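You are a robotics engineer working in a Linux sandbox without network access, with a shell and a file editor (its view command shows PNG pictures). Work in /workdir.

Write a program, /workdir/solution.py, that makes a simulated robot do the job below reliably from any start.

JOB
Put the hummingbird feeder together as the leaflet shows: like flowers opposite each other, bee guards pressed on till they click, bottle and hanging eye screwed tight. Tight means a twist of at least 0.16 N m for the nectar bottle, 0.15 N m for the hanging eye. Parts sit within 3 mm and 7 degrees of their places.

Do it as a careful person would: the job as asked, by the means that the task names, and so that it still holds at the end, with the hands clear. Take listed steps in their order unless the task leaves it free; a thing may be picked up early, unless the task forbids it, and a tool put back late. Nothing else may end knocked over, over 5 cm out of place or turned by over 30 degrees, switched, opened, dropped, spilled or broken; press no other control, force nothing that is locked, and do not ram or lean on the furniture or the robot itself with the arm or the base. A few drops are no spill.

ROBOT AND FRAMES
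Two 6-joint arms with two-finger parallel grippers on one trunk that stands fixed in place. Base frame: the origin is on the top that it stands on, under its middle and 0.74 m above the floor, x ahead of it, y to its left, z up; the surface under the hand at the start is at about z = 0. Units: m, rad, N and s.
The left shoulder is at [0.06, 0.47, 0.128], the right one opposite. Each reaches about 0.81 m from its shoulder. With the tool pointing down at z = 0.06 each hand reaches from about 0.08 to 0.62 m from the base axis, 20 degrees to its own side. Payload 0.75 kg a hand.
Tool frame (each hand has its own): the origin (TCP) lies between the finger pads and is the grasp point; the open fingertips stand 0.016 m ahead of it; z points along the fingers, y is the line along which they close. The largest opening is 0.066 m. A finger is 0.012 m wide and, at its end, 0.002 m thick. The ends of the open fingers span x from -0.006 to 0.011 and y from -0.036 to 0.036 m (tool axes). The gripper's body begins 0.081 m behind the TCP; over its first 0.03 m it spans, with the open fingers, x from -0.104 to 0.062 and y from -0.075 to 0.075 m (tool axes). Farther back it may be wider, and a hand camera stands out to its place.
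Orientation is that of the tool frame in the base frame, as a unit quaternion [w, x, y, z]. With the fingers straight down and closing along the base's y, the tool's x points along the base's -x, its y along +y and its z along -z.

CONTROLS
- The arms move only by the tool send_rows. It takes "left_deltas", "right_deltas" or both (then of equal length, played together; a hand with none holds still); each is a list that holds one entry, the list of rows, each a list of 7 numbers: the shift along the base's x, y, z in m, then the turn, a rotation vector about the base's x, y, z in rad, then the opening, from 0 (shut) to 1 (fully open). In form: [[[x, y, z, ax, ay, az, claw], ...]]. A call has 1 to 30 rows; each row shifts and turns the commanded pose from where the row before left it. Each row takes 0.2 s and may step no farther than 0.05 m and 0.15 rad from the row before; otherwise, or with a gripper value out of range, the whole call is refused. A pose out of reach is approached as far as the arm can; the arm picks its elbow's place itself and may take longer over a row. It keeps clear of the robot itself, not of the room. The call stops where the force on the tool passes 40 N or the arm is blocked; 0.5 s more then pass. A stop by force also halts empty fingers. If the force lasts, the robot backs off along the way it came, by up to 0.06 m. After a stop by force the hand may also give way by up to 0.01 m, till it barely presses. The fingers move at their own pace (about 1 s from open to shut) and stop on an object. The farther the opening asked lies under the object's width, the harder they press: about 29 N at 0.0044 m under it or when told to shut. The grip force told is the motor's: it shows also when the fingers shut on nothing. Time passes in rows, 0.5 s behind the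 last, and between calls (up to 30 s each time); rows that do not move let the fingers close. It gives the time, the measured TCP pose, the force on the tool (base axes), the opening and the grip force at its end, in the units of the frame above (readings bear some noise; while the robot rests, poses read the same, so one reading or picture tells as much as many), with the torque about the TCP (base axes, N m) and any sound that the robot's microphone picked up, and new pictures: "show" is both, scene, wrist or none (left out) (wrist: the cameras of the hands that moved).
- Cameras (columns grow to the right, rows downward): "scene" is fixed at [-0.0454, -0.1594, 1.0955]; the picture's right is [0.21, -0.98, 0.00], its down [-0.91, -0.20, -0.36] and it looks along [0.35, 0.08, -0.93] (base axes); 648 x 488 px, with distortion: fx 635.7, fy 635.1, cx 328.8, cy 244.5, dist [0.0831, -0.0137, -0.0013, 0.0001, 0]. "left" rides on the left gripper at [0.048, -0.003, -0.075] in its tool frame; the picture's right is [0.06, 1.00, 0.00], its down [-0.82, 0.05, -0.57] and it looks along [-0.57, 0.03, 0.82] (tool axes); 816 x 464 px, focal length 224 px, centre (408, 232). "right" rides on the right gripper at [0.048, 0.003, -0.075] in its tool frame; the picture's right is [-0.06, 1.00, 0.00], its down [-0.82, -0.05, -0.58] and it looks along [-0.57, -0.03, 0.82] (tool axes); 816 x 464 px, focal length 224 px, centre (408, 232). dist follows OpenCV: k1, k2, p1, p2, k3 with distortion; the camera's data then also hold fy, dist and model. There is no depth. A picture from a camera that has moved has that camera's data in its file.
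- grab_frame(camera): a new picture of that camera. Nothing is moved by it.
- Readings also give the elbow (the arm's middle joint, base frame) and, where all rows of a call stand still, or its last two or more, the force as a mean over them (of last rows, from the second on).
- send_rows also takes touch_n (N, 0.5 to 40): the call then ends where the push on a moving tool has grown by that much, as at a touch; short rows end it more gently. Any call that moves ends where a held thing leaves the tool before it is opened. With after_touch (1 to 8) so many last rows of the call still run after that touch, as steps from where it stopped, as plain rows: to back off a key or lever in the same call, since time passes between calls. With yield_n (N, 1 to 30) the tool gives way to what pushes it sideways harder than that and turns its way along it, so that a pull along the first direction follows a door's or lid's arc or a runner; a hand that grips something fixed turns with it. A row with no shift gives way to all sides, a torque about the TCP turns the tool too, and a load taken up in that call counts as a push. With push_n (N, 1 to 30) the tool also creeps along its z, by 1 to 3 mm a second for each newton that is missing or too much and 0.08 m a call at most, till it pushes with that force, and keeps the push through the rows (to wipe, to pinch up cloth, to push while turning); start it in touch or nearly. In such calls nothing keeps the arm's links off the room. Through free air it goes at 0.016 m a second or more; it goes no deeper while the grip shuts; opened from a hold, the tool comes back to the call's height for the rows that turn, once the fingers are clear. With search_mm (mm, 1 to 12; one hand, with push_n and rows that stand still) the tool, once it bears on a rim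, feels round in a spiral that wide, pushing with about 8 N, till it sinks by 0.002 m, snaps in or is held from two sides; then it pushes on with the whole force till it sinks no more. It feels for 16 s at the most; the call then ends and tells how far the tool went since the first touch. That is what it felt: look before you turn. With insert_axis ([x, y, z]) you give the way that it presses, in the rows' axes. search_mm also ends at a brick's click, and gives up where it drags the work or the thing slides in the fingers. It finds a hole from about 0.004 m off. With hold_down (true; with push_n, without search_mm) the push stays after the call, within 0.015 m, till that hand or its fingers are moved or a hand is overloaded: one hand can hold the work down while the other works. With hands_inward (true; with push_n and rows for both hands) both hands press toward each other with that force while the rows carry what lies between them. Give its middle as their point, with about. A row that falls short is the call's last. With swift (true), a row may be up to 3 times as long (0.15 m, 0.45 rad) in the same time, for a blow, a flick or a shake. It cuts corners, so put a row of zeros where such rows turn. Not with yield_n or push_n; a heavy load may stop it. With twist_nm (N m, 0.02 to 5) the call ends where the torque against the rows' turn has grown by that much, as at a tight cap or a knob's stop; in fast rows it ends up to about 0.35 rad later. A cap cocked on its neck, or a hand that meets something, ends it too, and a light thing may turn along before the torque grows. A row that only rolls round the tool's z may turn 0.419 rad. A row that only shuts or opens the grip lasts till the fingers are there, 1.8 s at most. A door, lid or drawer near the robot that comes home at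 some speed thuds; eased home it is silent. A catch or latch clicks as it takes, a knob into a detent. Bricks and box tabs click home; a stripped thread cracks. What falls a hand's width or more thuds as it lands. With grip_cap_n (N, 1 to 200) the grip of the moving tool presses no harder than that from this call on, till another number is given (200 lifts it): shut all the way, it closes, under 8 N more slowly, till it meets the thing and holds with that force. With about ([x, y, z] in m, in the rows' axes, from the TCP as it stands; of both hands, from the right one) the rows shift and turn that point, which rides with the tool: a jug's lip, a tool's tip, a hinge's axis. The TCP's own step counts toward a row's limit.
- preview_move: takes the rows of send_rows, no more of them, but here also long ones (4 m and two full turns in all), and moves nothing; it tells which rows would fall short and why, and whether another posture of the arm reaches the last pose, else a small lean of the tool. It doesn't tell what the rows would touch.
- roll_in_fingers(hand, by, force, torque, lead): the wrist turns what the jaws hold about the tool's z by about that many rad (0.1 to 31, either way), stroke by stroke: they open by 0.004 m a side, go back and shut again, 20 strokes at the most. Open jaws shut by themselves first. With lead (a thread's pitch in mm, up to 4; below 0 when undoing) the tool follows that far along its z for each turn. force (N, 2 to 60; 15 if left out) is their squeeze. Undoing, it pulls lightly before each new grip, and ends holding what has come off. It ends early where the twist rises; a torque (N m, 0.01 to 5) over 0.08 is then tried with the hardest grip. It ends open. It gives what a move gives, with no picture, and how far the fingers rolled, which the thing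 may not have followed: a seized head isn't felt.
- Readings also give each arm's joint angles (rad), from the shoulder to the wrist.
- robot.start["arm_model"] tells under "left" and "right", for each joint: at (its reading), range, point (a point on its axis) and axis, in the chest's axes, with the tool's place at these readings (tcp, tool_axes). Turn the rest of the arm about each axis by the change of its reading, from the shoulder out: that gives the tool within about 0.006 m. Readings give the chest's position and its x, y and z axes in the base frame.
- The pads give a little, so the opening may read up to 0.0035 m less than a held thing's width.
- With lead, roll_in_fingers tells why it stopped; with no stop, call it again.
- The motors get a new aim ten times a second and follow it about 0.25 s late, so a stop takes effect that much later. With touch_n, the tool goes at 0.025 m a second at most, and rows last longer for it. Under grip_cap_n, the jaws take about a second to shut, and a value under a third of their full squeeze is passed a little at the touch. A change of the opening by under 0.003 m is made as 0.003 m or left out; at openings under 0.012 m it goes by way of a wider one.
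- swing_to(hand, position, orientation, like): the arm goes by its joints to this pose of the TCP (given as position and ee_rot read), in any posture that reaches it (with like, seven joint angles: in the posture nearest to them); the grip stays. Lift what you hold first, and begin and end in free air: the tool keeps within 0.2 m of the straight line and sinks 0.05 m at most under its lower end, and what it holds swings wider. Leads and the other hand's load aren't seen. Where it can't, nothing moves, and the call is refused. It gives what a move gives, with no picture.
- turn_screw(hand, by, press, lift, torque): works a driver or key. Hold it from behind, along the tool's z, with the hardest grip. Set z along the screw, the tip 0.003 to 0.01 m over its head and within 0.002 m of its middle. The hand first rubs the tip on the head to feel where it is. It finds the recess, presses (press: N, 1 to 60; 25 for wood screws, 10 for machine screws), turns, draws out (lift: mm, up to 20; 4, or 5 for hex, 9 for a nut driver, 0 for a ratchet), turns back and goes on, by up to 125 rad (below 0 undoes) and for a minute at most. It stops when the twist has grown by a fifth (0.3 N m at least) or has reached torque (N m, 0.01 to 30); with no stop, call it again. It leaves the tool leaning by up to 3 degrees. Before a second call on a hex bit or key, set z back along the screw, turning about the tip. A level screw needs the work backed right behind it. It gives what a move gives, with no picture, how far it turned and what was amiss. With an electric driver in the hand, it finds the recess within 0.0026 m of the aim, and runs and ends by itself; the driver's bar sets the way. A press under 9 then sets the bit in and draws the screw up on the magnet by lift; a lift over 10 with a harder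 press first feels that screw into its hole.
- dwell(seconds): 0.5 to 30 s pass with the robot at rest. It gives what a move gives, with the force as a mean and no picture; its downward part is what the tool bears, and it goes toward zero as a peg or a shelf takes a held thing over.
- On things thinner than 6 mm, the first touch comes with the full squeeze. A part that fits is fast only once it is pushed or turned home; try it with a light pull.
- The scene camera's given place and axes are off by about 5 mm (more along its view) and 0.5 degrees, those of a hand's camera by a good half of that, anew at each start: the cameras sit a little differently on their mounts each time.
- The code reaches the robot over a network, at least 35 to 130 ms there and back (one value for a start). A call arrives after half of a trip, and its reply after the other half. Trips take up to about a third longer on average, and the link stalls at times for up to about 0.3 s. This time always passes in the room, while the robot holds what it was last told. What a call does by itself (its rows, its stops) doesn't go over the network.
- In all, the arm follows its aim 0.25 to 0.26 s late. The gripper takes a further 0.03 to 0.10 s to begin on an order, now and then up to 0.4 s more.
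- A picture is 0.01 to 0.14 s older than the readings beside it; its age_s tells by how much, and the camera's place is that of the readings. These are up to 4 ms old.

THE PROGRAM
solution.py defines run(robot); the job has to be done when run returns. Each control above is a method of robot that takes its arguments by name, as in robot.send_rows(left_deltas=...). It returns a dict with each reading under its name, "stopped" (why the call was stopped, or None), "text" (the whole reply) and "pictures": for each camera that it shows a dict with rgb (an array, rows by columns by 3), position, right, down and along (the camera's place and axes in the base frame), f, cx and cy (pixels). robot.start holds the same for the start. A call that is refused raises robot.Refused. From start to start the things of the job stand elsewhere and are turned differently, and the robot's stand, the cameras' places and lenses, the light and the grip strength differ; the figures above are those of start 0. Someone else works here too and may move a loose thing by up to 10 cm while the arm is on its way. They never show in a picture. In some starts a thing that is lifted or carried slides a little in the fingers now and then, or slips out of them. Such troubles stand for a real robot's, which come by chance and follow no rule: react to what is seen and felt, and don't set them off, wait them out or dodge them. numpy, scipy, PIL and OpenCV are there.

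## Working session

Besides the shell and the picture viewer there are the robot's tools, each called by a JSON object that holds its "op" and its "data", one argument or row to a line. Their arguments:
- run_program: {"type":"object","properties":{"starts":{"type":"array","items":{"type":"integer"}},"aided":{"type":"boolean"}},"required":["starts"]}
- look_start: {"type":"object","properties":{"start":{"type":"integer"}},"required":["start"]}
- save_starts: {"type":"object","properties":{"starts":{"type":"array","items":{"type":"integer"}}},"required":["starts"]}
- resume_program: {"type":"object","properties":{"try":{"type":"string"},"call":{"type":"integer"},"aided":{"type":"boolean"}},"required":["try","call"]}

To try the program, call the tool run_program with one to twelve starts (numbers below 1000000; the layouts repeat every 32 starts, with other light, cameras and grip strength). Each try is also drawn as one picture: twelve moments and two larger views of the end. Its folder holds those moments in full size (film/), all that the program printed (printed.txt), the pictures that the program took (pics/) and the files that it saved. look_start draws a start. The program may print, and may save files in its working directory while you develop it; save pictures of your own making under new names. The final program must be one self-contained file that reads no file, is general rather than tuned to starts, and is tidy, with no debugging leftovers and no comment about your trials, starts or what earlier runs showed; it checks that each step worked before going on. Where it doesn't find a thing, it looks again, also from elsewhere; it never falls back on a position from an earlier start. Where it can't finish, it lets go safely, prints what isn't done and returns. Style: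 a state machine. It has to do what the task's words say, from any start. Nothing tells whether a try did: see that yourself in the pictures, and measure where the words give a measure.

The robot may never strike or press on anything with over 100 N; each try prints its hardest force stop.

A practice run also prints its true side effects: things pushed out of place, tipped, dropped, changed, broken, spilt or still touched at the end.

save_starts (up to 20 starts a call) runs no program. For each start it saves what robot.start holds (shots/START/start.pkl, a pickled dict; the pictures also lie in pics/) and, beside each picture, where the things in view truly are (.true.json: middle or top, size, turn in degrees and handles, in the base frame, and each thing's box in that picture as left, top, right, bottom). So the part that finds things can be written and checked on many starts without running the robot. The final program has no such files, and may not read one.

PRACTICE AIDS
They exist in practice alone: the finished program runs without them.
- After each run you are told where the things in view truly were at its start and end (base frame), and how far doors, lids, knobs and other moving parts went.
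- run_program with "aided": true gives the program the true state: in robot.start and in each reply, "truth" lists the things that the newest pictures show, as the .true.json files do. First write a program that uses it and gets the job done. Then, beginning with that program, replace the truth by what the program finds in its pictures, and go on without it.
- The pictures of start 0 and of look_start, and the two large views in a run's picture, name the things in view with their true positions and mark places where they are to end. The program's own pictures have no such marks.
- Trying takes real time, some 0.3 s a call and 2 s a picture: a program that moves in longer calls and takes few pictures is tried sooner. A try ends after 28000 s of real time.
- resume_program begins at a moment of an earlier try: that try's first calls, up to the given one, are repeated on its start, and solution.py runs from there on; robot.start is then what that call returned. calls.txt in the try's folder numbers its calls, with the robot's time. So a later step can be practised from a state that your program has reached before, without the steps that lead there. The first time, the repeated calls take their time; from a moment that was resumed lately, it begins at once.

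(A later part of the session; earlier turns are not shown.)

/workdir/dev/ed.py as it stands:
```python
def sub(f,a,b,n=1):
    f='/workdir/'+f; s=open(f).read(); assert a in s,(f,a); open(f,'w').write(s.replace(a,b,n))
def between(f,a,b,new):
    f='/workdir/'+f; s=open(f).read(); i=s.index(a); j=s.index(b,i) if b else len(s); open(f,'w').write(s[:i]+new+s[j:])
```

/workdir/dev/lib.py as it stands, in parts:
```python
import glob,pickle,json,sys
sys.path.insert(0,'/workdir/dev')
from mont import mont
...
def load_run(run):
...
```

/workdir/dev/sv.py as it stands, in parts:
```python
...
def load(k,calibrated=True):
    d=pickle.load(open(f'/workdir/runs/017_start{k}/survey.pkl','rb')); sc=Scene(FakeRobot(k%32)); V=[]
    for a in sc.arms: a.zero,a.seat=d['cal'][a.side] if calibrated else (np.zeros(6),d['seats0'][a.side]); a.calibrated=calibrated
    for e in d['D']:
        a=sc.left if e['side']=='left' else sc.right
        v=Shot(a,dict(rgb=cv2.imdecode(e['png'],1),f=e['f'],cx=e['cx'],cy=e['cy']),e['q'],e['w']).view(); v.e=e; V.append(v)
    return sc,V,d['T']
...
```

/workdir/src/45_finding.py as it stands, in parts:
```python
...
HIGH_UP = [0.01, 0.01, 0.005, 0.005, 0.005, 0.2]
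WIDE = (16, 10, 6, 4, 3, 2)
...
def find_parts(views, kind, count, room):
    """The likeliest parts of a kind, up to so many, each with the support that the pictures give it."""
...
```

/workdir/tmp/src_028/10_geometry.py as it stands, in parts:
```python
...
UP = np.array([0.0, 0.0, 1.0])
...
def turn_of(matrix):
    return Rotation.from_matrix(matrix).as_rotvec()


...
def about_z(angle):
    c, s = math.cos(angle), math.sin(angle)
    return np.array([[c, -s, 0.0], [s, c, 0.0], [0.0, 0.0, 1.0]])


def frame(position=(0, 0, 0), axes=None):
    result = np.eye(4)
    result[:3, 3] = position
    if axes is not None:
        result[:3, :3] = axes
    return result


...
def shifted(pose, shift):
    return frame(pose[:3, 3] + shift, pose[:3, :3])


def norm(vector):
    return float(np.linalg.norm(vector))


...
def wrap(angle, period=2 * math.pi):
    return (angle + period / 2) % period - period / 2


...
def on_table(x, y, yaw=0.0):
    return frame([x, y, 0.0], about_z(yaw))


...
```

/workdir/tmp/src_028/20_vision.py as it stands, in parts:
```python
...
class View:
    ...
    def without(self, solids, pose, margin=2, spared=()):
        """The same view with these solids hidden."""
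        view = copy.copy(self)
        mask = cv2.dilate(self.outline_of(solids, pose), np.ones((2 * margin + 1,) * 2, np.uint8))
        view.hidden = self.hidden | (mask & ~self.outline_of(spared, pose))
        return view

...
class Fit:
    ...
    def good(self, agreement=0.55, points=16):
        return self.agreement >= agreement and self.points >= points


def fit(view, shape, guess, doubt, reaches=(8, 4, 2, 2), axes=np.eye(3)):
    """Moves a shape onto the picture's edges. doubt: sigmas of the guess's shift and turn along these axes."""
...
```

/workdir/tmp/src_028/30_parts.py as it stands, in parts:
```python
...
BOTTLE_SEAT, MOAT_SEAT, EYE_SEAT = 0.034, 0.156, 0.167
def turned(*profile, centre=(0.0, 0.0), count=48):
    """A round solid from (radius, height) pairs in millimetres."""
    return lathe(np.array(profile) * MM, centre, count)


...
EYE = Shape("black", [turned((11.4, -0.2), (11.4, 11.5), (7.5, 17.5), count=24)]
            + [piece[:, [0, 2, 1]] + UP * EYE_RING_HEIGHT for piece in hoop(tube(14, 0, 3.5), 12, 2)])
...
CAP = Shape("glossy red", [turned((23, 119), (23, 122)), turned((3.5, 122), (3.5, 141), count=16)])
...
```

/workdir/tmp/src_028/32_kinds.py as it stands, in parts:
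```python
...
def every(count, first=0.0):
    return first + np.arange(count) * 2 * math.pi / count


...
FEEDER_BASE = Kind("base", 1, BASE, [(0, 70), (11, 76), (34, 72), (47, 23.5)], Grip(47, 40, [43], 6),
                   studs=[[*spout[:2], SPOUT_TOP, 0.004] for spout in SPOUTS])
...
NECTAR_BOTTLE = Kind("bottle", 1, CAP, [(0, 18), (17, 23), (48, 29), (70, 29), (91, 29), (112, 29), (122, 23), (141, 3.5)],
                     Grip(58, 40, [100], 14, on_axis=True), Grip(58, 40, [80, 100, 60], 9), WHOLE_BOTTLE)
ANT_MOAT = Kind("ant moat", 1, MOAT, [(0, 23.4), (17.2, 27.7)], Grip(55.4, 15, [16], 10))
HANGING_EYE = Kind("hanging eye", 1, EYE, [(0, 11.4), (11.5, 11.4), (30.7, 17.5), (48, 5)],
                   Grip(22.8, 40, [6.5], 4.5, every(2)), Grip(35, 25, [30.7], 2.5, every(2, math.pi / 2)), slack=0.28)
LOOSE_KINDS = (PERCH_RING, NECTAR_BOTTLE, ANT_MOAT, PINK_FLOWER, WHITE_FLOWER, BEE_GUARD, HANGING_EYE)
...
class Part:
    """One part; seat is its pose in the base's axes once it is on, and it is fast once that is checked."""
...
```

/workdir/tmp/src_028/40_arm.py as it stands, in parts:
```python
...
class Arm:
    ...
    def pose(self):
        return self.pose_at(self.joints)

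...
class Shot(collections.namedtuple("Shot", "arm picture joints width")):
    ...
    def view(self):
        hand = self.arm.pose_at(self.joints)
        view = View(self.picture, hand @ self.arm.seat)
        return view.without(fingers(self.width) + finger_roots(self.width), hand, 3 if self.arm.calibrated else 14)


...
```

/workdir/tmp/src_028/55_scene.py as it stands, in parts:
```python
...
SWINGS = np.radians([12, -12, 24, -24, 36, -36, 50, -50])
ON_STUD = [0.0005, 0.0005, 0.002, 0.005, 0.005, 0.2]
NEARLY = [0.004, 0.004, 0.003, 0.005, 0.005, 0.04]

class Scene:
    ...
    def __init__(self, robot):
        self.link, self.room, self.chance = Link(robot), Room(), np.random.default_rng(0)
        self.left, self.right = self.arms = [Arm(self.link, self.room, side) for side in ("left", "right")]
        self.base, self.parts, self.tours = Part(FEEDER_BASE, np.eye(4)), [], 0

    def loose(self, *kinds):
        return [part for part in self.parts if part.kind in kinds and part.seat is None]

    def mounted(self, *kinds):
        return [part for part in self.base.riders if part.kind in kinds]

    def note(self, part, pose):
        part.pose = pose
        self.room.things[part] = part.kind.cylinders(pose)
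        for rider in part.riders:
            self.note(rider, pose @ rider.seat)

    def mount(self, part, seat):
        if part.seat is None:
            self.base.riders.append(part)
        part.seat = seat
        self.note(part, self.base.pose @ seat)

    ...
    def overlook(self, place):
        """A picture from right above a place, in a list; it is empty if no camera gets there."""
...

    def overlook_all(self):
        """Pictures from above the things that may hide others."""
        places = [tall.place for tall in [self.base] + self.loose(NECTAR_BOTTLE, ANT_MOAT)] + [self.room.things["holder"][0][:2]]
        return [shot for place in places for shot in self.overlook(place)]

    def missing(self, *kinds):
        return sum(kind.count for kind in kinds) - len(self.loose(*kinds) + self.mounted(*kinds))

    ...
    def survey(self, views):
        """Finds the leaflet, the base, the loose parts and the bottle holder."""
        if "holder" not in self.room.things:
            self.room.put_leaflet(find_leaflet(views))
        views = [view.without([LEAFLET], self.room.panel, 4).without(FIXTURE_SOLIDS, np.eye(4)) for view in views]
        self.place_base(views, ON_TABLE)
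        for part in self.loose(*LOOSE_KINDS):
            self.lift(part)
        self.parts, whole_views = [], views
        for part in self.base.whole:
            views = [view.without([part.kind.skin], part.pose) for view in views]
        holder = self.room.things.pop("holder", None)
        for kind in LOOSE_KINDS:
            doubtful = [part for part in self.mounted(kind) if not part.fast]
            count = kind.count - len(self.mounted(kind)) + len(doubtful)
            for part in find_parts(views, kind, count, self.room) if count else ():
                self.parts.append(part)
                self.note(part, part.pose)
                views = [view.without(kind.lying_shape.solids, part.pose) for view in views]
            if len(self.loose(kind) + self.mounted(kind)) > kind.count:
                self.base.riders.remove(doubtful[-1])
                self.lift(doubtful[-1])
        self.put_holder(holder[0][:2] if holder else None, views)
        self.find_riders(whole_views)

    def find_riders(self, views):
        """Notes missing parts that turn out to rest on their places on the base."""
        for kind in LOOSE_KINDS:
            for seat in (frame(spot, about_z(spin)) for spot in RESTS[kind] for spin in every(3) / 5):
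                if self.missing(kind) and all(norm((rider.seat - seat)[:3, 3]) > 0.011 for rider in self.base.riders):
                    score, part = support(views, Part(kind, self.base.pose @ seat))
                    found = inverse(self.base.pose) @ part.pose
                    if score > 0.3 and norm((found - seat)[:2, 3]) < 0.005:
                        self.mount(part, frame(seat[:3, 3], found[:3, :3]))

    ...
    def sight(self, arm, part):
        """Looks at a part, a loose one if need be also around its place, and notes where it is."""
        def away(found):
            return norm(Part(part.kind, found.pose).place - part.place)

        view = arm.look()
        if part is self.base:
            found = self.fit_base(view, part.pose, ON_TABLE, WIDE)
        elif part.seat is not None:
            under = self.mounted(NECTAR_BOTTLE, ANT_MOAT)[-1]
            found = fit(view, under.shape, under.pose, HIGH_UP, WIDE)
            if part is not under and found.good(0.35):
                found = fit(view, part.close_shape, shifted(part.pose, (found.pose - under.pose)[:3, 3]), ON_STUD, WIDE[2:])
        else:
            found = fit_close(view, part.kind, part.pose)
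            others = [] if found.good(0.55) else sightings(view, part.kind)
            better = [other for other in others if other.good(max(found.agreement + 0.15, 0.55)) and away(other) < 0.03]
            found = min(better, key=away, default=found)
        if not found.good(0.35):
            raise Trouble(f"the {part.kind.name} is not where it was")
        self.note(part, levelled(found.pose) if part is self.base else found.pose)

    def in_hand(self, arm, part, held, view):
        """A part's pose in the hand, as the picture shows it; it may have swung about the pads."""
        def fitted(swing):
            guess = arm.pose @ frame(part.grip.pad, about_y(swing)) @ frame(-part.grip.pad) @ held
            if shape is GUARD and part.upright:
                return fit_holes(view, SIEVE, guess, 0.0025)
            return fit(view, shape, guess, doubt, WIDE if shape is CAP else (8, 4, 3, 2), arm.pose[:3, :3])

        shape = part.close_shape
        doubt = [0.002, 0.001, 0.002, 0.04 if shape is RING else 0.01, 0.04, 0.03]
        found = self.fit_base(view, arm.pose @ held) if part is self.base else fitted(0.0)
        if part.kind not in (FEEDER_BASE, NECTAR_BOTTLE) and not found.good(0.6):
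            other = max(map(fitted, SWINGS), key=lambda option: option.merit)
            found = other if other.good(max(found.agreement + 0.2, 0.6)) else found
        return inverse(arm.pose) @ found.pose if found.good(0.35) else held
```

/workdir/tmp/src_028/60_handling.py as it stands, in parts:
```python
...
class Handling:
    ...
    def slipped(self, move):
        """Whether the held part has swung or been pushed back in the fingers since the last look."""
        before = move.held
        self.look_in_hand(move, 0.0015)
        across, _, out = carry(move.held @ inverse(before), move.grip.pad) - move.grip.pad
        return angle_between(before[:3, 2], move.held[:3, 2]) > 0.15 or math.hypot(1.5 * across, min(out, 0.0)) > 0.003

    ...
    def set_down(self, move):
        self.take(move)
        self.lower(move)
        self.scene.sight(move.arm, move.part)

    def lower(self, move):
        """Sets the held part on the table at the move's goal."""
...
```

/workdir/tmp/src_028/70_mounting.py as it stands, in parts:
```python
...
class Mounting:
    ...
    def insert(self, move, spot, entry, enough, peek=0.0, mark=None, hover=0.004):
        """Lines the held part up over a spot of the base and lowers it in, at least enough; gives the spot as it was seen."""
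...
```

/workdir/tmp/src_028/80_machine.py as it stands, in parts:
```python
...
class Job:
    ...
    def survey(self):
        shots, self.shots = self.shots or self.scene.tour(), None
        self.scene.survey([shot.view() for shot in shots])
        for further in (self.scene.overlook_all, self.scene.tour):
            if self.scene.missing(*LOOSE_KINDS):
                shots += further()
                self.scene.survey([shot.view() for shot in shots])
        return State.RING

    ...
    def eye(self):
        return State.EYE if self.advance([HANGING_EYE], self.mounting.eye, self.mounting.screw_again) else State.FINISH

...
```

```bash
cd /workdir; cat > tmp/p.py <<'E'
import sys; sys.path.insert(0,'/workdir/dev')
from ed import *
S='src/55_scene.py'
between(S,"            under = self.mounted(NECTAR_BOTTLE, ANT_MOAT)[-1]","        else:\n            found = fit_close",'''            found = self.fit_on_thread(view, part)
''')
sub(S,'''    def in_hand(self''','''    def fit_on_thread(self, view, part):
        """The moat, or else the bottle, tells where the feeder stands; the eye's own outline tells how it is turned."""
        under = self.mounted(NECTAR_BOTTLE, ANT_MOAT)[-1]
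        found = fit(view if part is under else view.without(EYE.solids, part.pose), under.shape, under.pose, HIGH_UP, WIDE)
        if found.good(0.35):
            self.note(self.base, shifted(self.base.pose, (found.pose - under.pose)[:3, 3]))
            if part is not under:
                found = max((fit(view, part.close_shape, part.pose @ frame(axes=about_z(spin)), ON_STUD, WIDE[2:])
                             for spin in wrap(every(6)) / 2), key=lambda option: option.merit)
                self.mount(part, frame(part.seat[:3, 3], self.base.pose[:3, :3].T @ found.pose[:3, :3]))
        return found

    def in_hand(self''')
sub(S,"ON_STUD = [0.0005, 0.0005, 0.002, 0.005, 0.005, 0.2]","ON_STUD = [0.001, 0.001, 0.001, 0.005, 0.005, 0.2]")
sub(S,'''        self.base, self.parts, self.tours = Part(FEEDER_BASE, np.eye(4)), [], 0
''','''        self.base, self.parts, self.unsure, self.tours = Part(FEEDER_BASE, np.eye(4)), [], [], 0
''')
between(S,"    def overlook_all(","    def missing(",'''    def overlook_all(self):
        """Pictures from above the places where a part seems to be, and above the things that may hide a missing one."""
        hiders = [tall.place for tall in [self.base] + self.loose(NECTAR_BOTTLE, ANT_MOAT)] + [self.room.things["holder"][0][:2]]
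        return [shot for place in self.unsure + hiders * (self.missing(*LOOSE_KINDS) > 0) for shot in self.overlook(place)]

''')
sub(S,"        self.parts, whole_views = [], views\n","        self.parts, self.unsure, whole_views = [], [], views\n")
sub(S,'''            for part in find_parts(views, kind, count, self.room) if count else ():
                self.parts.append(part)
                self.note(part, part.pose)
                views = [view.without(kind.lying_shape.solids, part.pose) for view in views]
''','''            for score, part in find_parts(views, kind, count, self.room) if count else ():
                if -0.1 < score < SURE:
                    self.unsure.append(part.place)
                if score > (LIKELY if self.missing(kind) else SURE):
                    self.parts.append(part)
                    self.note(part, part.pose)
                    views = [view.without(kind.lying_shape.solids, part.pose) for view in views]
''')
sub(S,"for spin in every(3) / 5):\n                if self.missing","for spin in every(8) / 2):\n                if self.missing")
sub(S,"if score > 0.3 and norm(","if score > SURE and norm(")
sub(S,"NEARLY = [","LIKELY, SURE = 0.1, 0.3\nNEARLY = [")
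J='src/80_machine.py'
sub(J,'''        for further in (self.scene.overlook_all, self.scene.tour):
            if self.scene.missing(*LOOSE_KINDS):
                shots += further()
                self.scene.survey([shot.view() for shot in shots])
''','''        for further in (self.scene.overlook_all, self.scene.tour, self.scene.overlook_all):
            if self.scene.missing(*LOOSE_KINDS) or self.scene.unsure and further != self.scene.tour:
                shots += further()
                self.scene.survey([shot.view() for shot in shots])
''')
H='src/60_handling.py'
sub(H,"math.hypot(1.5 * across, min(out, 0.0)) > 0.003","math.hypot(0.7 * across, min(out, 0.0)) > 0.0027")
sub(H,'''        self.scene.sight(move.arm, move.part)

    def lower''','''        if move.part.shape is not CAP:
            self.scene.sight(move.arm, move.part)

    def lower''')
E
python3 tmp/p.py; cd dev; export OMP_NUM_THREADS=1; cat > t1.py <<'E'
from lib import *
sc,d,shot=load_run('028_start100'); E=[]
for run,ref,g,V in pickle.load(open('/workdir/tmp/ey.pkl','rb')):
    sc.base.riders=[]; sc.note(sc.base,on_table(*ref[:2]+.003,1.)); e=Part(HANGING_EYE,g)
    sc.mount(Part(ANT_MOAT,g),frame(UP*MOAT_SEAT)); sc.mount(e,frame(UP*.170,about_z(-1+.6)@g[:3,:3]))
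    for v in V: f=sc.fit_on_thread(v,e); sc.note(e,f.pose)
    E.append(np.r_[(f.pose[:3,3]-ref)@g[:3,:3]*1000,f.agreement,math.degrees(wrap(turn_of(f.pose[:3,:3]@g[:3,:3].T)[2],math.pi))])
print(np.array(E).round(1).T)
E
python3 t1.py
```

```text
[[ -0.3   1.9  -0.1  -1.3   0.6  -3.9  -1.7  -1.8   1.9  -1.7   1.3  -1.3  -2.7   2.4  -0.8  -1.2  -1.4   3.2   0.5  -2.1  -1.6]
 [  0.2   0.2   0.1   0.1   2.1  -0.4   0.6  -1.    4.5  -0.1  -0.1   0.4  -0.5   2.2  -2.4   1.4   0.7   0.4  -1.1   0.9   0.6]
 [  0.4   0.7   0.3   0.4  -5.2  -0.2   0.1   1.9  -3.4  -1.1   1.8   1.1  -2.3  -1.8  -2.9   0.1  -0.6   1.   -1.8   1.1   2.1]
 [  0.7   0.7   0.6   0.8   0.7   0.8   0.8   0.6   0.7   0.5   0.7   0.8   0.6   0.8   0.8   0.6   0.6   0.7   0.8   0.5   0.6]
 [  2.9   4.1   2.4   1.5   2.6   5.    0.   -8.1   1.5 -21.4   3.5   2.5  -5.2   4.4   4.    2.8   3.5   2.7   4.6   1.8  -2.2]]
```

```bash
cd /workdir; cat > tmp/p.py <<'E'
import sys; sys.path.insert(0,'/workdir/dev')
from ed import *
S='src/55_scene.py'
sub(S,"for spin in wrap(every(6)) / 2), key=lambda option: option.merit)","for spin in wrap(every(6)) / 2), key=lambda option: option.merit * (2 + option.pose[:3, 0] @ part.pose[:3, 0]))")
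E
python3 tmp/p.py; cd dev; export OMP_NUM_THREADS=1; sed -i 's/about_z(-1+.6)/about_z(-1+float(sys.argv[1]))/' t1.py; python3 t1.py 0 | tail -1; python3 t1.py .6 | tail -1;  python3 t1.py 1.4 | tail -1
```

```text
 [ 2.8  4.   2.7  1.5  2.6  4.8  0.6  0.5  1.3  8.7  3.3  2.4 -8.1  4.3  4.   3.4  4.5  2.6  4.3  1.7 -2.3]]
 [ 2.9  4.1  2.4  1.5  2.6  5.   0.  -8.1  1.5  0.9  3.5  2.5 -5.2  4.4  4.   2.8  3.5  2.7  4.6  1.8 -2.2]]
 [ 2.8  4.1  3.   1.6 -1.7  4.8 -0.3 -0.6  1.7  9.3  3.4  2.3 -5.6  4.2  4.   3.7  4.1  2.5  4.9  2.1 -4. ]]
```

```bash
cd /workdir; sed -n 1,60p src/50_calibration.py; sed -n 1,30p src/10_geometry.py
```

```text
# -------------------------------------------------------------- calibration

Solution = collections.namedtuple("Solution", "errors cost agreeing base")


class Calibration:
    """Finds an arm's joint zeros and its camera's seat from pictures of the base and of the fingers."""

    DOUBT = np.array([0.04] * 6 + [0.003] * 3 + [0.006] * 3)

    def __init__(self, arm):
        self.arm, self.seat = arm, arm.seat
        self.sightings, self.pictures, self.tips = [], [], None
        self.errors = np.zeros(12)

    def stations(self, base, chance, count):
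        """Poses of the hand that show the base, with the joints as different as may be."""
        arm, poses = self.arm, []
        for _ in range(4000):
            yaw = heading(base[:3, 3] - arm.shoulder) + chance.uniform(-2.8, 2.8)
            axes = turn([*chance.uniform(-0.65, 0.65, 2), 0.0]) @ hand_axes(yaw)
            aside = about_z(yaw)[:, 0] * chance.uniform(0.02, 0.05)
            pose = frame(base[:3, 3] + UP * 0.04 - axes[:, 2] * chance.uniform(0.09, 0.16) + aside, axes)
            if len(poses) < 80 and arm.ease(pose) > 0.15 and arm.room.gap(arm.outline(pose)) > 0.03:
                poses.append(pose)
        if len(poses) < count:
            raise Trouble(f"the {arm.side} arm cannot get near the base")
        joints = np.array([arm.joints_for(pose) for pose in poses]) * [1, 2, 2, 1.5, 1.5, 0.5]
        return [poses[k] for k in sorted(spread(joints, count), key=lambda k: joints[k, 5])]

    def add(self, view, found):
        weight = np.linalg.cholesky(np.linalg.inv(found.spread + np.diag([0.0003 ** 2] * 3 + [0.003 ** 2] * 3))).T
        self.sightings.append((self.arm.joints, inverse(view.camera) @ found.pose, weight))
        self.pictures.append(view.rgb)
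        self.last_view = view

    def measure_fingers(self):
        """The fingers stay put in all pictures while the table behind them changes."""
        view = copy.copy(self.last_view)
        view.rgb, view.camera = np.mean(self.pictures, axis=0), self.seat
        view.hidden = np.zeros_like(view.hidden)
        view = view.without(finger_roots(self.arm.width), np.eye(4), 8)
        found = fit(view, Shape("dark", fingers(self.arm.width)), np.eye(4), [0.003] * 3 + [1e-5] * 3, (14, 10, 6, 4, 2, 2))
        if found.good(0.5):
            self.tips = -found.pose[:3, 3], np.linalg.cholesky(np.linalg.inv(found.spread[:3, :3] + np.eye(3) * 0.0005 ** 2)).T

    def seat_with(self, errors):
        return frame(self.seat[:3, 3] + errors[6:9], turn(errors[9:12]) @ self.seat[:3, :3])

    def seen_at(self, errors, sighting):
        return self.arm.forward(sighting[0] + errors[:6]) @ self.seat_with(errors) @ sighting[1]

    def attempt(self, groups):
        """The best errors if the base stood still during each group of sightings."""
        def misses(x):
            result = [x[:12] / self.DOUBT]
            if self.tips:
                result.append(self.tips[1] @ (x[6:9] + np.cross(x[9:12], [0, 0, 0.008] - self.seat[:3, 3]) - self.tips[0]))
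import collections
import contextlib
import copy
import enum
import itertools
import math

import cv2
import numpy as np
from scipy.optimize import least_squares
from scipy.spatial.transform import Rotation

UP = np.array([0.0, 0.0, 1.0])
NEVER = -math.inf


# ---------------------------------------------------------------- geometry

def turn(vector):
    return cv2.Rodrigues(np.asarray(vector, float))[0]


def turn_of(matrix):
    return Rotation.from_matrix(matrix).as_rotvec()


def about_y(angle):
    c, s = math.cos(angle), math.sin(angle)
    return np.array([[c, 0.0, s], [0.0, 1.0, 0.0], [-s, 0.0, c]])
```

```bash
cd /workdir; ls; wc -l src/*.py; ls runs 2>/dev/null | tail -5
```

```text
dev
pics
runs
shots
solution.py
src
start0
tmp
    98 src/10_geometry.py
   221 src/20_vision.py
    70 src/30_parts.py
   115 src/32_kinds.py
    49 src/35_room.py
   322 src/40_arm.py
   223 src/45_finding.py
    97 src/50_calibration.py
   251 src/55_scene.py
   293 src/60_handling.py
   332 src/70_mounting.py
    97 src/80_machine.py
  2168 total
028_start114
028_start121
028_start123
028_start127
028_start98
```

```bash
cd /workdir; cat src/80_machine.py; cat src/60_handling.py
```

```text
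# ------------------------------------------------------------ state machine

State = enum.Enum("State", "CALIBRATE SURVEY RING FLOWERS GUARDS BOTTLE MOAT EYE FINISH RECOVER")
MOST_TROUBLES, MOST_MOVES = 6, 40


class Job:
    """Each state makes one move and names the next state; any trouble leads to RECOVER and a new survey."""

    def __init__(self, robot):
        self.scene = Scene(robot)
        self.handling = Handling(self.scene)
        self.mounting = Mounting(self.scene, self.handling)
        self.visits, self.troubles, self.shots = collections.Counter(), collections.Counter(), None

    def run(self):
        state = State.CALIBRATE
        while state:
            self.visits[state] += 1
            try:
                state = getattr(self, state.name.lower())() if self.visits[state] <= MOST_MOVES else self.finish()
            except Surprise:
                continue
            except Trouble as trouble:
                print(f"{state.name}: {trouble}")
                self.troubles[state] += 1
                state = State.RECOVER if self.troubles[state] <= MOST_TROUBLES else self.finish()

    def next_loose(self, *kinds):
        """The part of these kinds to take next, or None if all are on."""
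        if len(self.scene.mounted(*kinds)) == sum(kind.count for kind in kinds):
            return None
        if not self.scene.loose(*kinds):
            self.handling.uncover()
            raise Trouble(f"no loose {' or '.join(kind.name for kind in kinds)} is to be seen")
        return min(self.scene.loose(*kinds), key=lambda part: self.scene.right.distance(part.place))

    def advance(self, kinds, mount, fasten):
        """Makes one move towards having these parts on and fast; False if they are."""
        resting = [part for part in self.scene.mounted(*kinds) if not part.fast]
        part = resting[0] if resting else self.next_loose(*kinds)
        arm, reach = (self.scene.left, RING_REACH) if PERCH_RING in kinds and not resting else (self.scene.right, WORK_REACH)
        if part and not self.handling.stage(arm, reach):
            (fasten if resting else mount)(part)
        return part is not None

    def calibrate(self):
        shots = self.scene.tour()
        self.scene.place_base([shot.view() for shot in shots], ANYHOW)
        self.scene.calibrate_both()
        self.shots = shots if self.scene.base_stands_as_in([shot.view() for shot in shots]) else None
        return State.SURVEY

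    def survey(self):
        shots, self.shots = self.shots or self.scene.tour(), None
        self.scene.survey([shot.view() for shot in shots])
        for further in (self.scene.overlook_all, self.scene.tour, self.scene.overlook_all):
            if self.scene.missing(*LOOSE_KINDS) or self.scene.unsure and further != self.scene.tour:
                shots += further()
                self.scene.survey([shot.view() for shot in shots])
        return State.RING

    def ring(self):
        return State.RING if self.advance([PERCH_RING], self.mounting.ring, self.mounting.brush) else State.FLOWERS

    def flowers(self):
        return State.FLOWERS if self.advance([PINK_FLOWER, WHITE_FLOWER], self.mounting.flower, self.mounting.recheck) else State.GUARDS

    def guards(self):
        return State.GUARDS if self.advance([BEE_GUARD], self.mounting.guard, self.mounting.press) else State.BOTTLE

    def bottle(self):
        return State.BOTTLE if self.advance([NECTAR_BOTTLE], self.mounting.bottle, self.mounting.screw_again) else State.MOAT

    def moat(self):
        return State.MOAT if self.advance([ANT_MOAT], self.mounting.moat, self.mounting.recheck) else State.EYE

    def eye(self):
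        return State.EYE if self.advance([HANGING_EYE], self.mounting.eye, self.mounting.screw_again) else State.FINISH

    def recover(self):
        self.handling.free_hands()
        return State.SURVEY if self.visits[State.SURVEY] else State.CALIBRATE

    def finish(self):
        try:
            self.handling.free_hands()
        except Trouble as trouble:
            print(f"The hands did not get home: {trouble}")
        left = [kind.name for kind in LOOSE_KINDS if sum(part.fast for part in self.scene.mounted(kind)) < kind.count]
        print(f"Not done: {', '.join(left)}." if left else "The feeder is put together.")


def run(robot):
    Job(robot).run()


# ----------------------------------------------------------------- handling

SMALL_LEANS = np.radians([0, 12, -12, 24, -24, 36, -36, 48, -48])
RIGHTING_LEANS, OVERTURNING_LEANS, LYING_LEANS = (np.radians([sign * lean for lean in range(*span) for sign in (1, -1)])
                                                  for span in ((45, 96, 5), (95, 146, 5), (50, 171, 10)))
MOST_COMFORT = 2.0
RING_REACH, WORK_REACH, FOOTPRINT = 0.62, 0.47, PERCH_RING.radius + 0.002
WORK_AREA = np.array([[x, y] for x in np.arange(0.08, 0.52, 0.015) for y in np.arange(-0.42, 0.3, 0.015)])


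def backed(hand, distance):
    return hand @ frame(-UP * distance)


class Move:
    """A way to take a part with one arm and to bring it to a goal; held is the part's pose in the hand."""

    def __init__(self, arm, part, grasp, goal, score=0.0):
        self.arm, self.part, self.grasp, self.goal, self.score = arm, part, grasp, goal, score
        self.grip, self.overlap, self.held = part.grip, part.overlap(grasp), None

    @property
    def gripped(self):
        return -0.0045 < self.arm.width - self.grip.width < 0.003

    def hand_for(self, spot):
        """The hand, turned as planned, that has the held part's foot at this spot."""
        return frame(spot, (self.goal @ self.grasp)[:3, :3]) @ frame(-self.held[:3, 3])


class Handling:
    """Plans and makes the moves of single parts."""

    def __init__(self, scene):
        self.scene, self.room, self.carrying = scene, scene.room, None
        self.latest, self.failed, self.hiders = [], [], [NECTAR_BOTTLE, ANT_MOAT, FEEDER_BASE]

    def comfort(self, arm, hand, opening, without, overlap=0.0):
        """How well a pose of the hand suits the arm's joints and the room; one that led to trouble suits less."""
        ease = arm.ease(hand)
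        if ease >= 0.03:
            ease = min(ease, arm.ease(shifted(hand, UP * 0.03)), arm.ease(backed(hand, max(overlap, 0.04))))
        if ease < 0.03:
            return NEVER
        body = np.vstack([arm.body(hand), arm.body(backed(hand, 0.04))])
        pads = carry(hand, np.vstack(mirrored(FINGER, opening)))
        gap = min(self.room.gap(np.vstack([body, pads]), [*without, "table"]), body[:, 2].min(), 10 * pads[:, 2].min())
        failures = sum(other is arm and norm((pose - hand)[:3, 3]) < 0.03 and np.trace(pose[:3, :3].T @ hand[:3, :3]) > 2.75
                       for other, pose in self.failed)
        return NEVER if gap < 0.003 else min(ease / 0.5, 1.0) + min(gap / 0.012, 1.0) - 0.5 * failures

    def pick(self, arm, part, pose, lean):
        """The score of the best grasp with this lean of a part at this pose, and that grasp."""
        options = [(NEVER, None)]
        for grasp in part.grip.grasps(pose, lean):
            hand = pose @ grasp
            low = carry(hand, np.vstack(mirrored(FINGER, part.grip.opening)))[:, 2].min()
            hand = shifted(hand, UP * max(0.0, 0.0015 - low))
            options.append((self.comfort(arm, hand, part.grip.opening, part.whole, part.overlap(grasp)), inverse(pose) @ hand))
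        return max(options, key=lambda option: option[0])

    def plan(self, part, arms, leans, goals, without=()):
        """The best move to one of goals(grasp), pairs of a bonus and a pose; None if there is none."""
        best, record = None, NEVER
        for arm, lean in itertools.product(arms, leans):
            taking, grasp = self.pick(arm, part, part.pose, lean)
            if taking > NEVER:
                width, overlap = part.grip.width + 0.008, part.overlap(grasp)
                for bonus, goal in sorted(goals(grasp), key=lambda option: -option[0]):
                    score = taking + bonus - 2 * part.upright * abs(lean)
                    if score + MOST_COMFORT < record:
                        break
                    score += self.comfort(arm, goal @ grasp, width, [*part.whole, *without], overlap)
                    if score > record:
                        best, record = Move(arm, part, grasp, goal, score), score
        return best

    def handy_spots(self, part, count):
        """The best free places for a part, with their bonus: near the base, where the right hand works well."""
        right, base = self.scene.right, self.scene.base
        room = self.room.margin(WORK_AREA, [part]) - part.kind.radius - 0.012
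        ranked = sorted(((25 * min(free, 0.05) - 12 * max(abs(right.distance(place) - 0.35) - 0.09, 0.0)
                          - 2 * norm(place - base.place) - norm(place - part.place), place)
                         for place, free in zip(WORK_AREA, room) if free > 0.008), key=lambda spot: -spot[0])
        spots = []
        for bonus, place in ranked:
            if len(spots) < count and all(norm(place - other) > 0.045 for _, other in spots):
                spots.append((bonus, place))
        return spots

    def righting(self, part):
        """The best move that stands a lying part up, or else turns one that is on its head as far as halfway."""
        def goals(grasp):
            back = unit(np.cross(UP, grasp[:3, 2]))
            return [(bonus - 3 * tilt - 80 * drop, shifted(part.kind.resting(place, about_z(yaw) @ turn(back * tilt)), UP * drop))
                    for tilt, drop in ends for bonus, place in spots for yaw in every(18)]

        spots = self.handy_spots(part, 8)
        if part.pose[2, 2] < -0.5:
            leans, ends = OVERTURNING_LEANS, [(part.kind.halfway, drop) for drop in (0.0, 0.006, 0.015)]
        else:
            leans, ends = RIGHTING_LEANS, [(tilt, 0.0) for tilt in np.arange(0, part.kind.slack + 0.001, 0.07)]
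        return self.plan(part, self.scene.arms, leans, goals)

    def shifting(self, part):
        """The best move to a handier place; a lying part is to lie so that the right hand can stand it up."""
        goals = []
        for bonus, place in self.handy_spots(part, 50 if part.upright else 20):
            for yaw in every(12):
                goal = part.kind.resting(place, about_z(yaw) @ part.pose[:3, :3])
                if not part.upright:
                    chance = max(self.pick(self.scene.right, part, goal, lean)[0] for lean in np.radians([55, -55]))
                    goals.append((bonus + max(chance, -3.0), goal))
                elif norm(place - part.place) > 0.03:
                    goals.append((bonus, goal))
        return self.plan(part, self.scene.arms, SMALL_LEANS if part.upright else LYING_LEANS, lambda grasp: goals)

    def apart(self, part, place):
        """How far a part is from a place on the table."""
        return min(norm(place - disc[:2]) - disc[2] for piece in part.whole for disc in self.room.things[piece])

    def in_the_way(self, parts, place, spare):
        return [part for part in parts if self.apart(part, place) < FOOTPRINT + spare]

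    def relocation(self, arm, reach, movable=()):
        """The best move of the base towards an arm's reach; movable parts may be in the way at the goal."""
        def cost(place):
            far = arm.distance(place) - reach + 0.01
            crowd = len(self.in_the_way(movable, place, 0.012)) + 0.3 * len(self.in_the_way(movable, place, 0.03))
            crowd += any(part.kind is NECTAR_BOTTLE for part in self.in_the_way(movable, place, 0.04))
            return crowd + 5 * norm(place - base.place) + 6 * abs(far + 0.04) + (far > -0.01) * (4 + 40 * far)

        base = self.scene.base
        farthest = max(reach, arm.distance(base.place) - 0.03)
        spots = [(-cost(place), place) for place, free in zip(WORK_AREA, self.room.margin(WORK_AREA, [*base.whole, *movable]))
                 if free > FOOTPRINT + 0.01 and norm(place) > 0.18 and 0.3 < arm.distance(place) < farthest]
        goals = [(bonus - 0.2 * abs(wrap(spin)), on_table(*place, heading(base.pose[:3, 0]) + spin))
                 for bonus, place in spots for spin in every(12)]
        return self.plan(base, self.scene.arms, SMALL_LEANS, lambda grasp: goals, movable)

    def clearing(self, parts, place, radius):
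        """A move that takes one of the parts out of a circle on the table."""
        def removal(part):
            if part is self.scene.base:
                return self.relocation(self.scene.right, WORK_REACH)
            return part.kind.slack and not part.upright and self.righting(part) or self.shifting(part)

        self.room.things["reserved"] = [(*place, radius, -1.0)]
        move = next(filter(None, map(removal, parts)), None)
        del self.room.things["reserved"]
        return move

    def prepare(self, part):
        """Stands a part up or brings it to a handier place, or else moves a neighbour that keeps the hands from it."""
        others = sorted(self.scene.loose(*LOOSE_KINDS), key=lambda other: self.apart(other, part.place)) + [self.scene.base]
        near = [other for other in others if other is not part and self.apart(other, part.place) < 0.08]
        move = (None if part.upright else self.righting(part)) or self.shifting(part) or self.clearing(near, part.place, 0.08)
        if move is None:
            raise Trouble(f"neither hand can take the {part.kind.name}")
        self.set_down(move)

    def uncover(self):
        """Moves the next of the big parts aside, as it may hide a small one."""
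        for kind in self.hiders:
            parts = [self.scene.base] if kind is FEEDER_BASE else self.scene.loose(kind)
            move = self.clearing(parts, parts[0].place, 0.05) if parts else None
            if move:
                self.set_down(move)
                self.hiders = [other for other in self.hiders if other is not kind] + [kind]
                return

    def stage(self, arm, reach):
        """One move towards having the base within an arm's reach, with room for the ring; False if that is so."""
        base = self.scene.base
        movable = [part for part in self.scene.loose(*LOOSE_KINDS) if part.kind is not PERCH_RING]
        while True:
            free = base.riders or self.room.margin(base.place[None], base.whole + movable)[0] > FOOTPRINT
            if free and arm.distance(base.place) < reach:
                move, place, blocking = None, base.place, [] if base.riders else self.in_the_way(movable, base.place, 0.0)
                if not blocking:
                    return False
            else:
                move = self.relocation(arm, reach, movable)
                if move is None:
                    raise Trouble("there is no place for the base")
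                place, blocking = move.goal[:2, 3], self.in_the_way(movable, move.goal[:2, 3], 0.012)
            move = self.clearing(blocking, place, FOOTPRINT) if blocking else move
            if move:
                self.set_down(move)
                return True
            movable = [part for part in movable if part not in blocking]

    def seize(self, move):
        """Looks at the part till it stays put, and grips it."""
        arm, part, grip = move.arm, move.part, move.grip
        self.latest = [(arm, pose @ move.grasp) for pose in (part.pose, move.goal)]
        self.scene.use(arm)
        arm.opening, planned, axis = grip.opening, part.place, part.pose[:3, 2]
        for look in range(5):
            hover = backed(part.pose @ move.grasp, move.overlap + (0.0 if look else 0.04))
            arm.travel(hover if arm.ease(hover) > 0 else backed(part.pose @ move.grasp, move.overlap))
            before = part.place
            self.scene.sight(arm, part)
            if norm(part.place - planned) > 0.025 or angle_between(part.pose[:3, 2], axis) > 0.4:
                raise Surprise
            if look and norm(part.place - before) < 0.002:
                break
        hand = part.pose @ move.grasp
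        arm.settle(backed(hand, move.overlap - 0.008), 0.0015, 3, -hand[:3, 2] * 0.008)
        arm.glide(hand, 0.004)
        if norm(arm.pose[:3, 3] - hand[:3, 3]) > 0.003:
            arm.settle(hand, 0.002, 2, -hand[:3, 2] * 0.02)
        arm.grip(0.0, grip.force)
        held = inverse(arm.pose) @ part.pose
        move.held = shifted(held, [0.0, -carry(held @ move.grasp, grip.pad)[1], 0.0])
        self.check_grip(move)

    def take(self, move):
        self.seize(move)
        self.carrying, move.arm.load = move, carry(move.held, move.part.hull)
        self.scene.lift(move.part)
        move.arm.glide(shifted(move.arm.pose, UP * 0.025), 0.01)
        self.look_in_hand(move)

    def check_grip(self, move):
        if not move.gripped:
            raise Trouble(f"the fingers do not hold the {move.part.kind.name} rightly")

    def look_in_hand(self, move, tolerance=0.0):
        """Notes how the part sits in the fingers, if that has changed; gives the view without the part."""
        self.check_grip(move)
        view = move.arm.look()
        held = self.scene.in_hand(move.arm, move.part, move.held, view)
        if norm((held - move.held)[:3, 3]) > tolerance:
            move.held = held
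        return view.without(move.part.kind.lying_shape.solids, move.arm.pose @ held)

    def slipped(self, move):
        """Whether the held part has swung or been pushed back in the fingers since the last look."""
        before = move.held
        self.look_in_hand(move, 0.0015)
        across, _, out = carry(move.held @ inverse(before), move.grip.pad) - move.grip.pad
        return angle_between(before[:3, 2], move.held[:3, 2]) > 0.15 or math.hypot(0.7 * across, min(out, 0.0)) > 0.0027

    def let_go(self, move, pose, aside=None):
        """Opens a little, brushes aside if asked to, and backs off along the fingers."""
        arm = move.arm
        arm.grip(arm.width + 0.009)
        self.carrying, arm.load = None, arm.load[:0]
        self.scene.note(move.part, pose)
        if aside is not None:
            arm.glide(shifted(arm.pose, aside), 0.002)
        arm.glide(backed(arm.pose, move.overlap), 0.01)

    def set_down(self, move):
        self.take(move)
        self.lower(move)
        if move.part.shape is not CAP:
            self.scene.sight(move.arm, move.part)

    def lower(self, move):
        """Sets the held part on the table at the move's goal."""
        arm = move.arm
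        arm.travel(shifted(move.goal @ inverse(move.held), UP * 0.02))
        self.look_in_hand(move)
        hand = move.goal @ inverse(move.held)
        arm.descend(hand, 0.004)
        arm.bear(arm.joints, 0)
        pose = arm.pose @ move.held
        self.let_go(move, levelled(pose) if pose[2, 2] > 0.9 else pose)

    def free_hands(self):
        """Puts what is still held back where it was taken, opens both hands and takes them home."""
        move, self.failed, self.latest = self.carrying, self.failed + self.latest, []
        if move and move.gripped:
            try:
                move.arm.anchor()
                move.arm.glide(shifted(move.arm.pose, UP * 0.02), 0.01)
                move.goal = move.part.pose
                self.lower(move)
            except Trouble as trouble:
                print(f"While putting the {move.part.kind.name} back: {trouble}")
        self.carrying = None
        for arm in self.scene.arms:
            arm.anchor()
            arm.grip(arm.width + 0.012)
            arm.load = arm.load[:0]
            away = backed(arm.pose, 0.05)
            if self.room.gap(arm.outline(arm.pose)) < 0.03 and arm.ease(away) > 0:
                arm.glide(away, 0.01)
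            arm.travel(arm.home)
```

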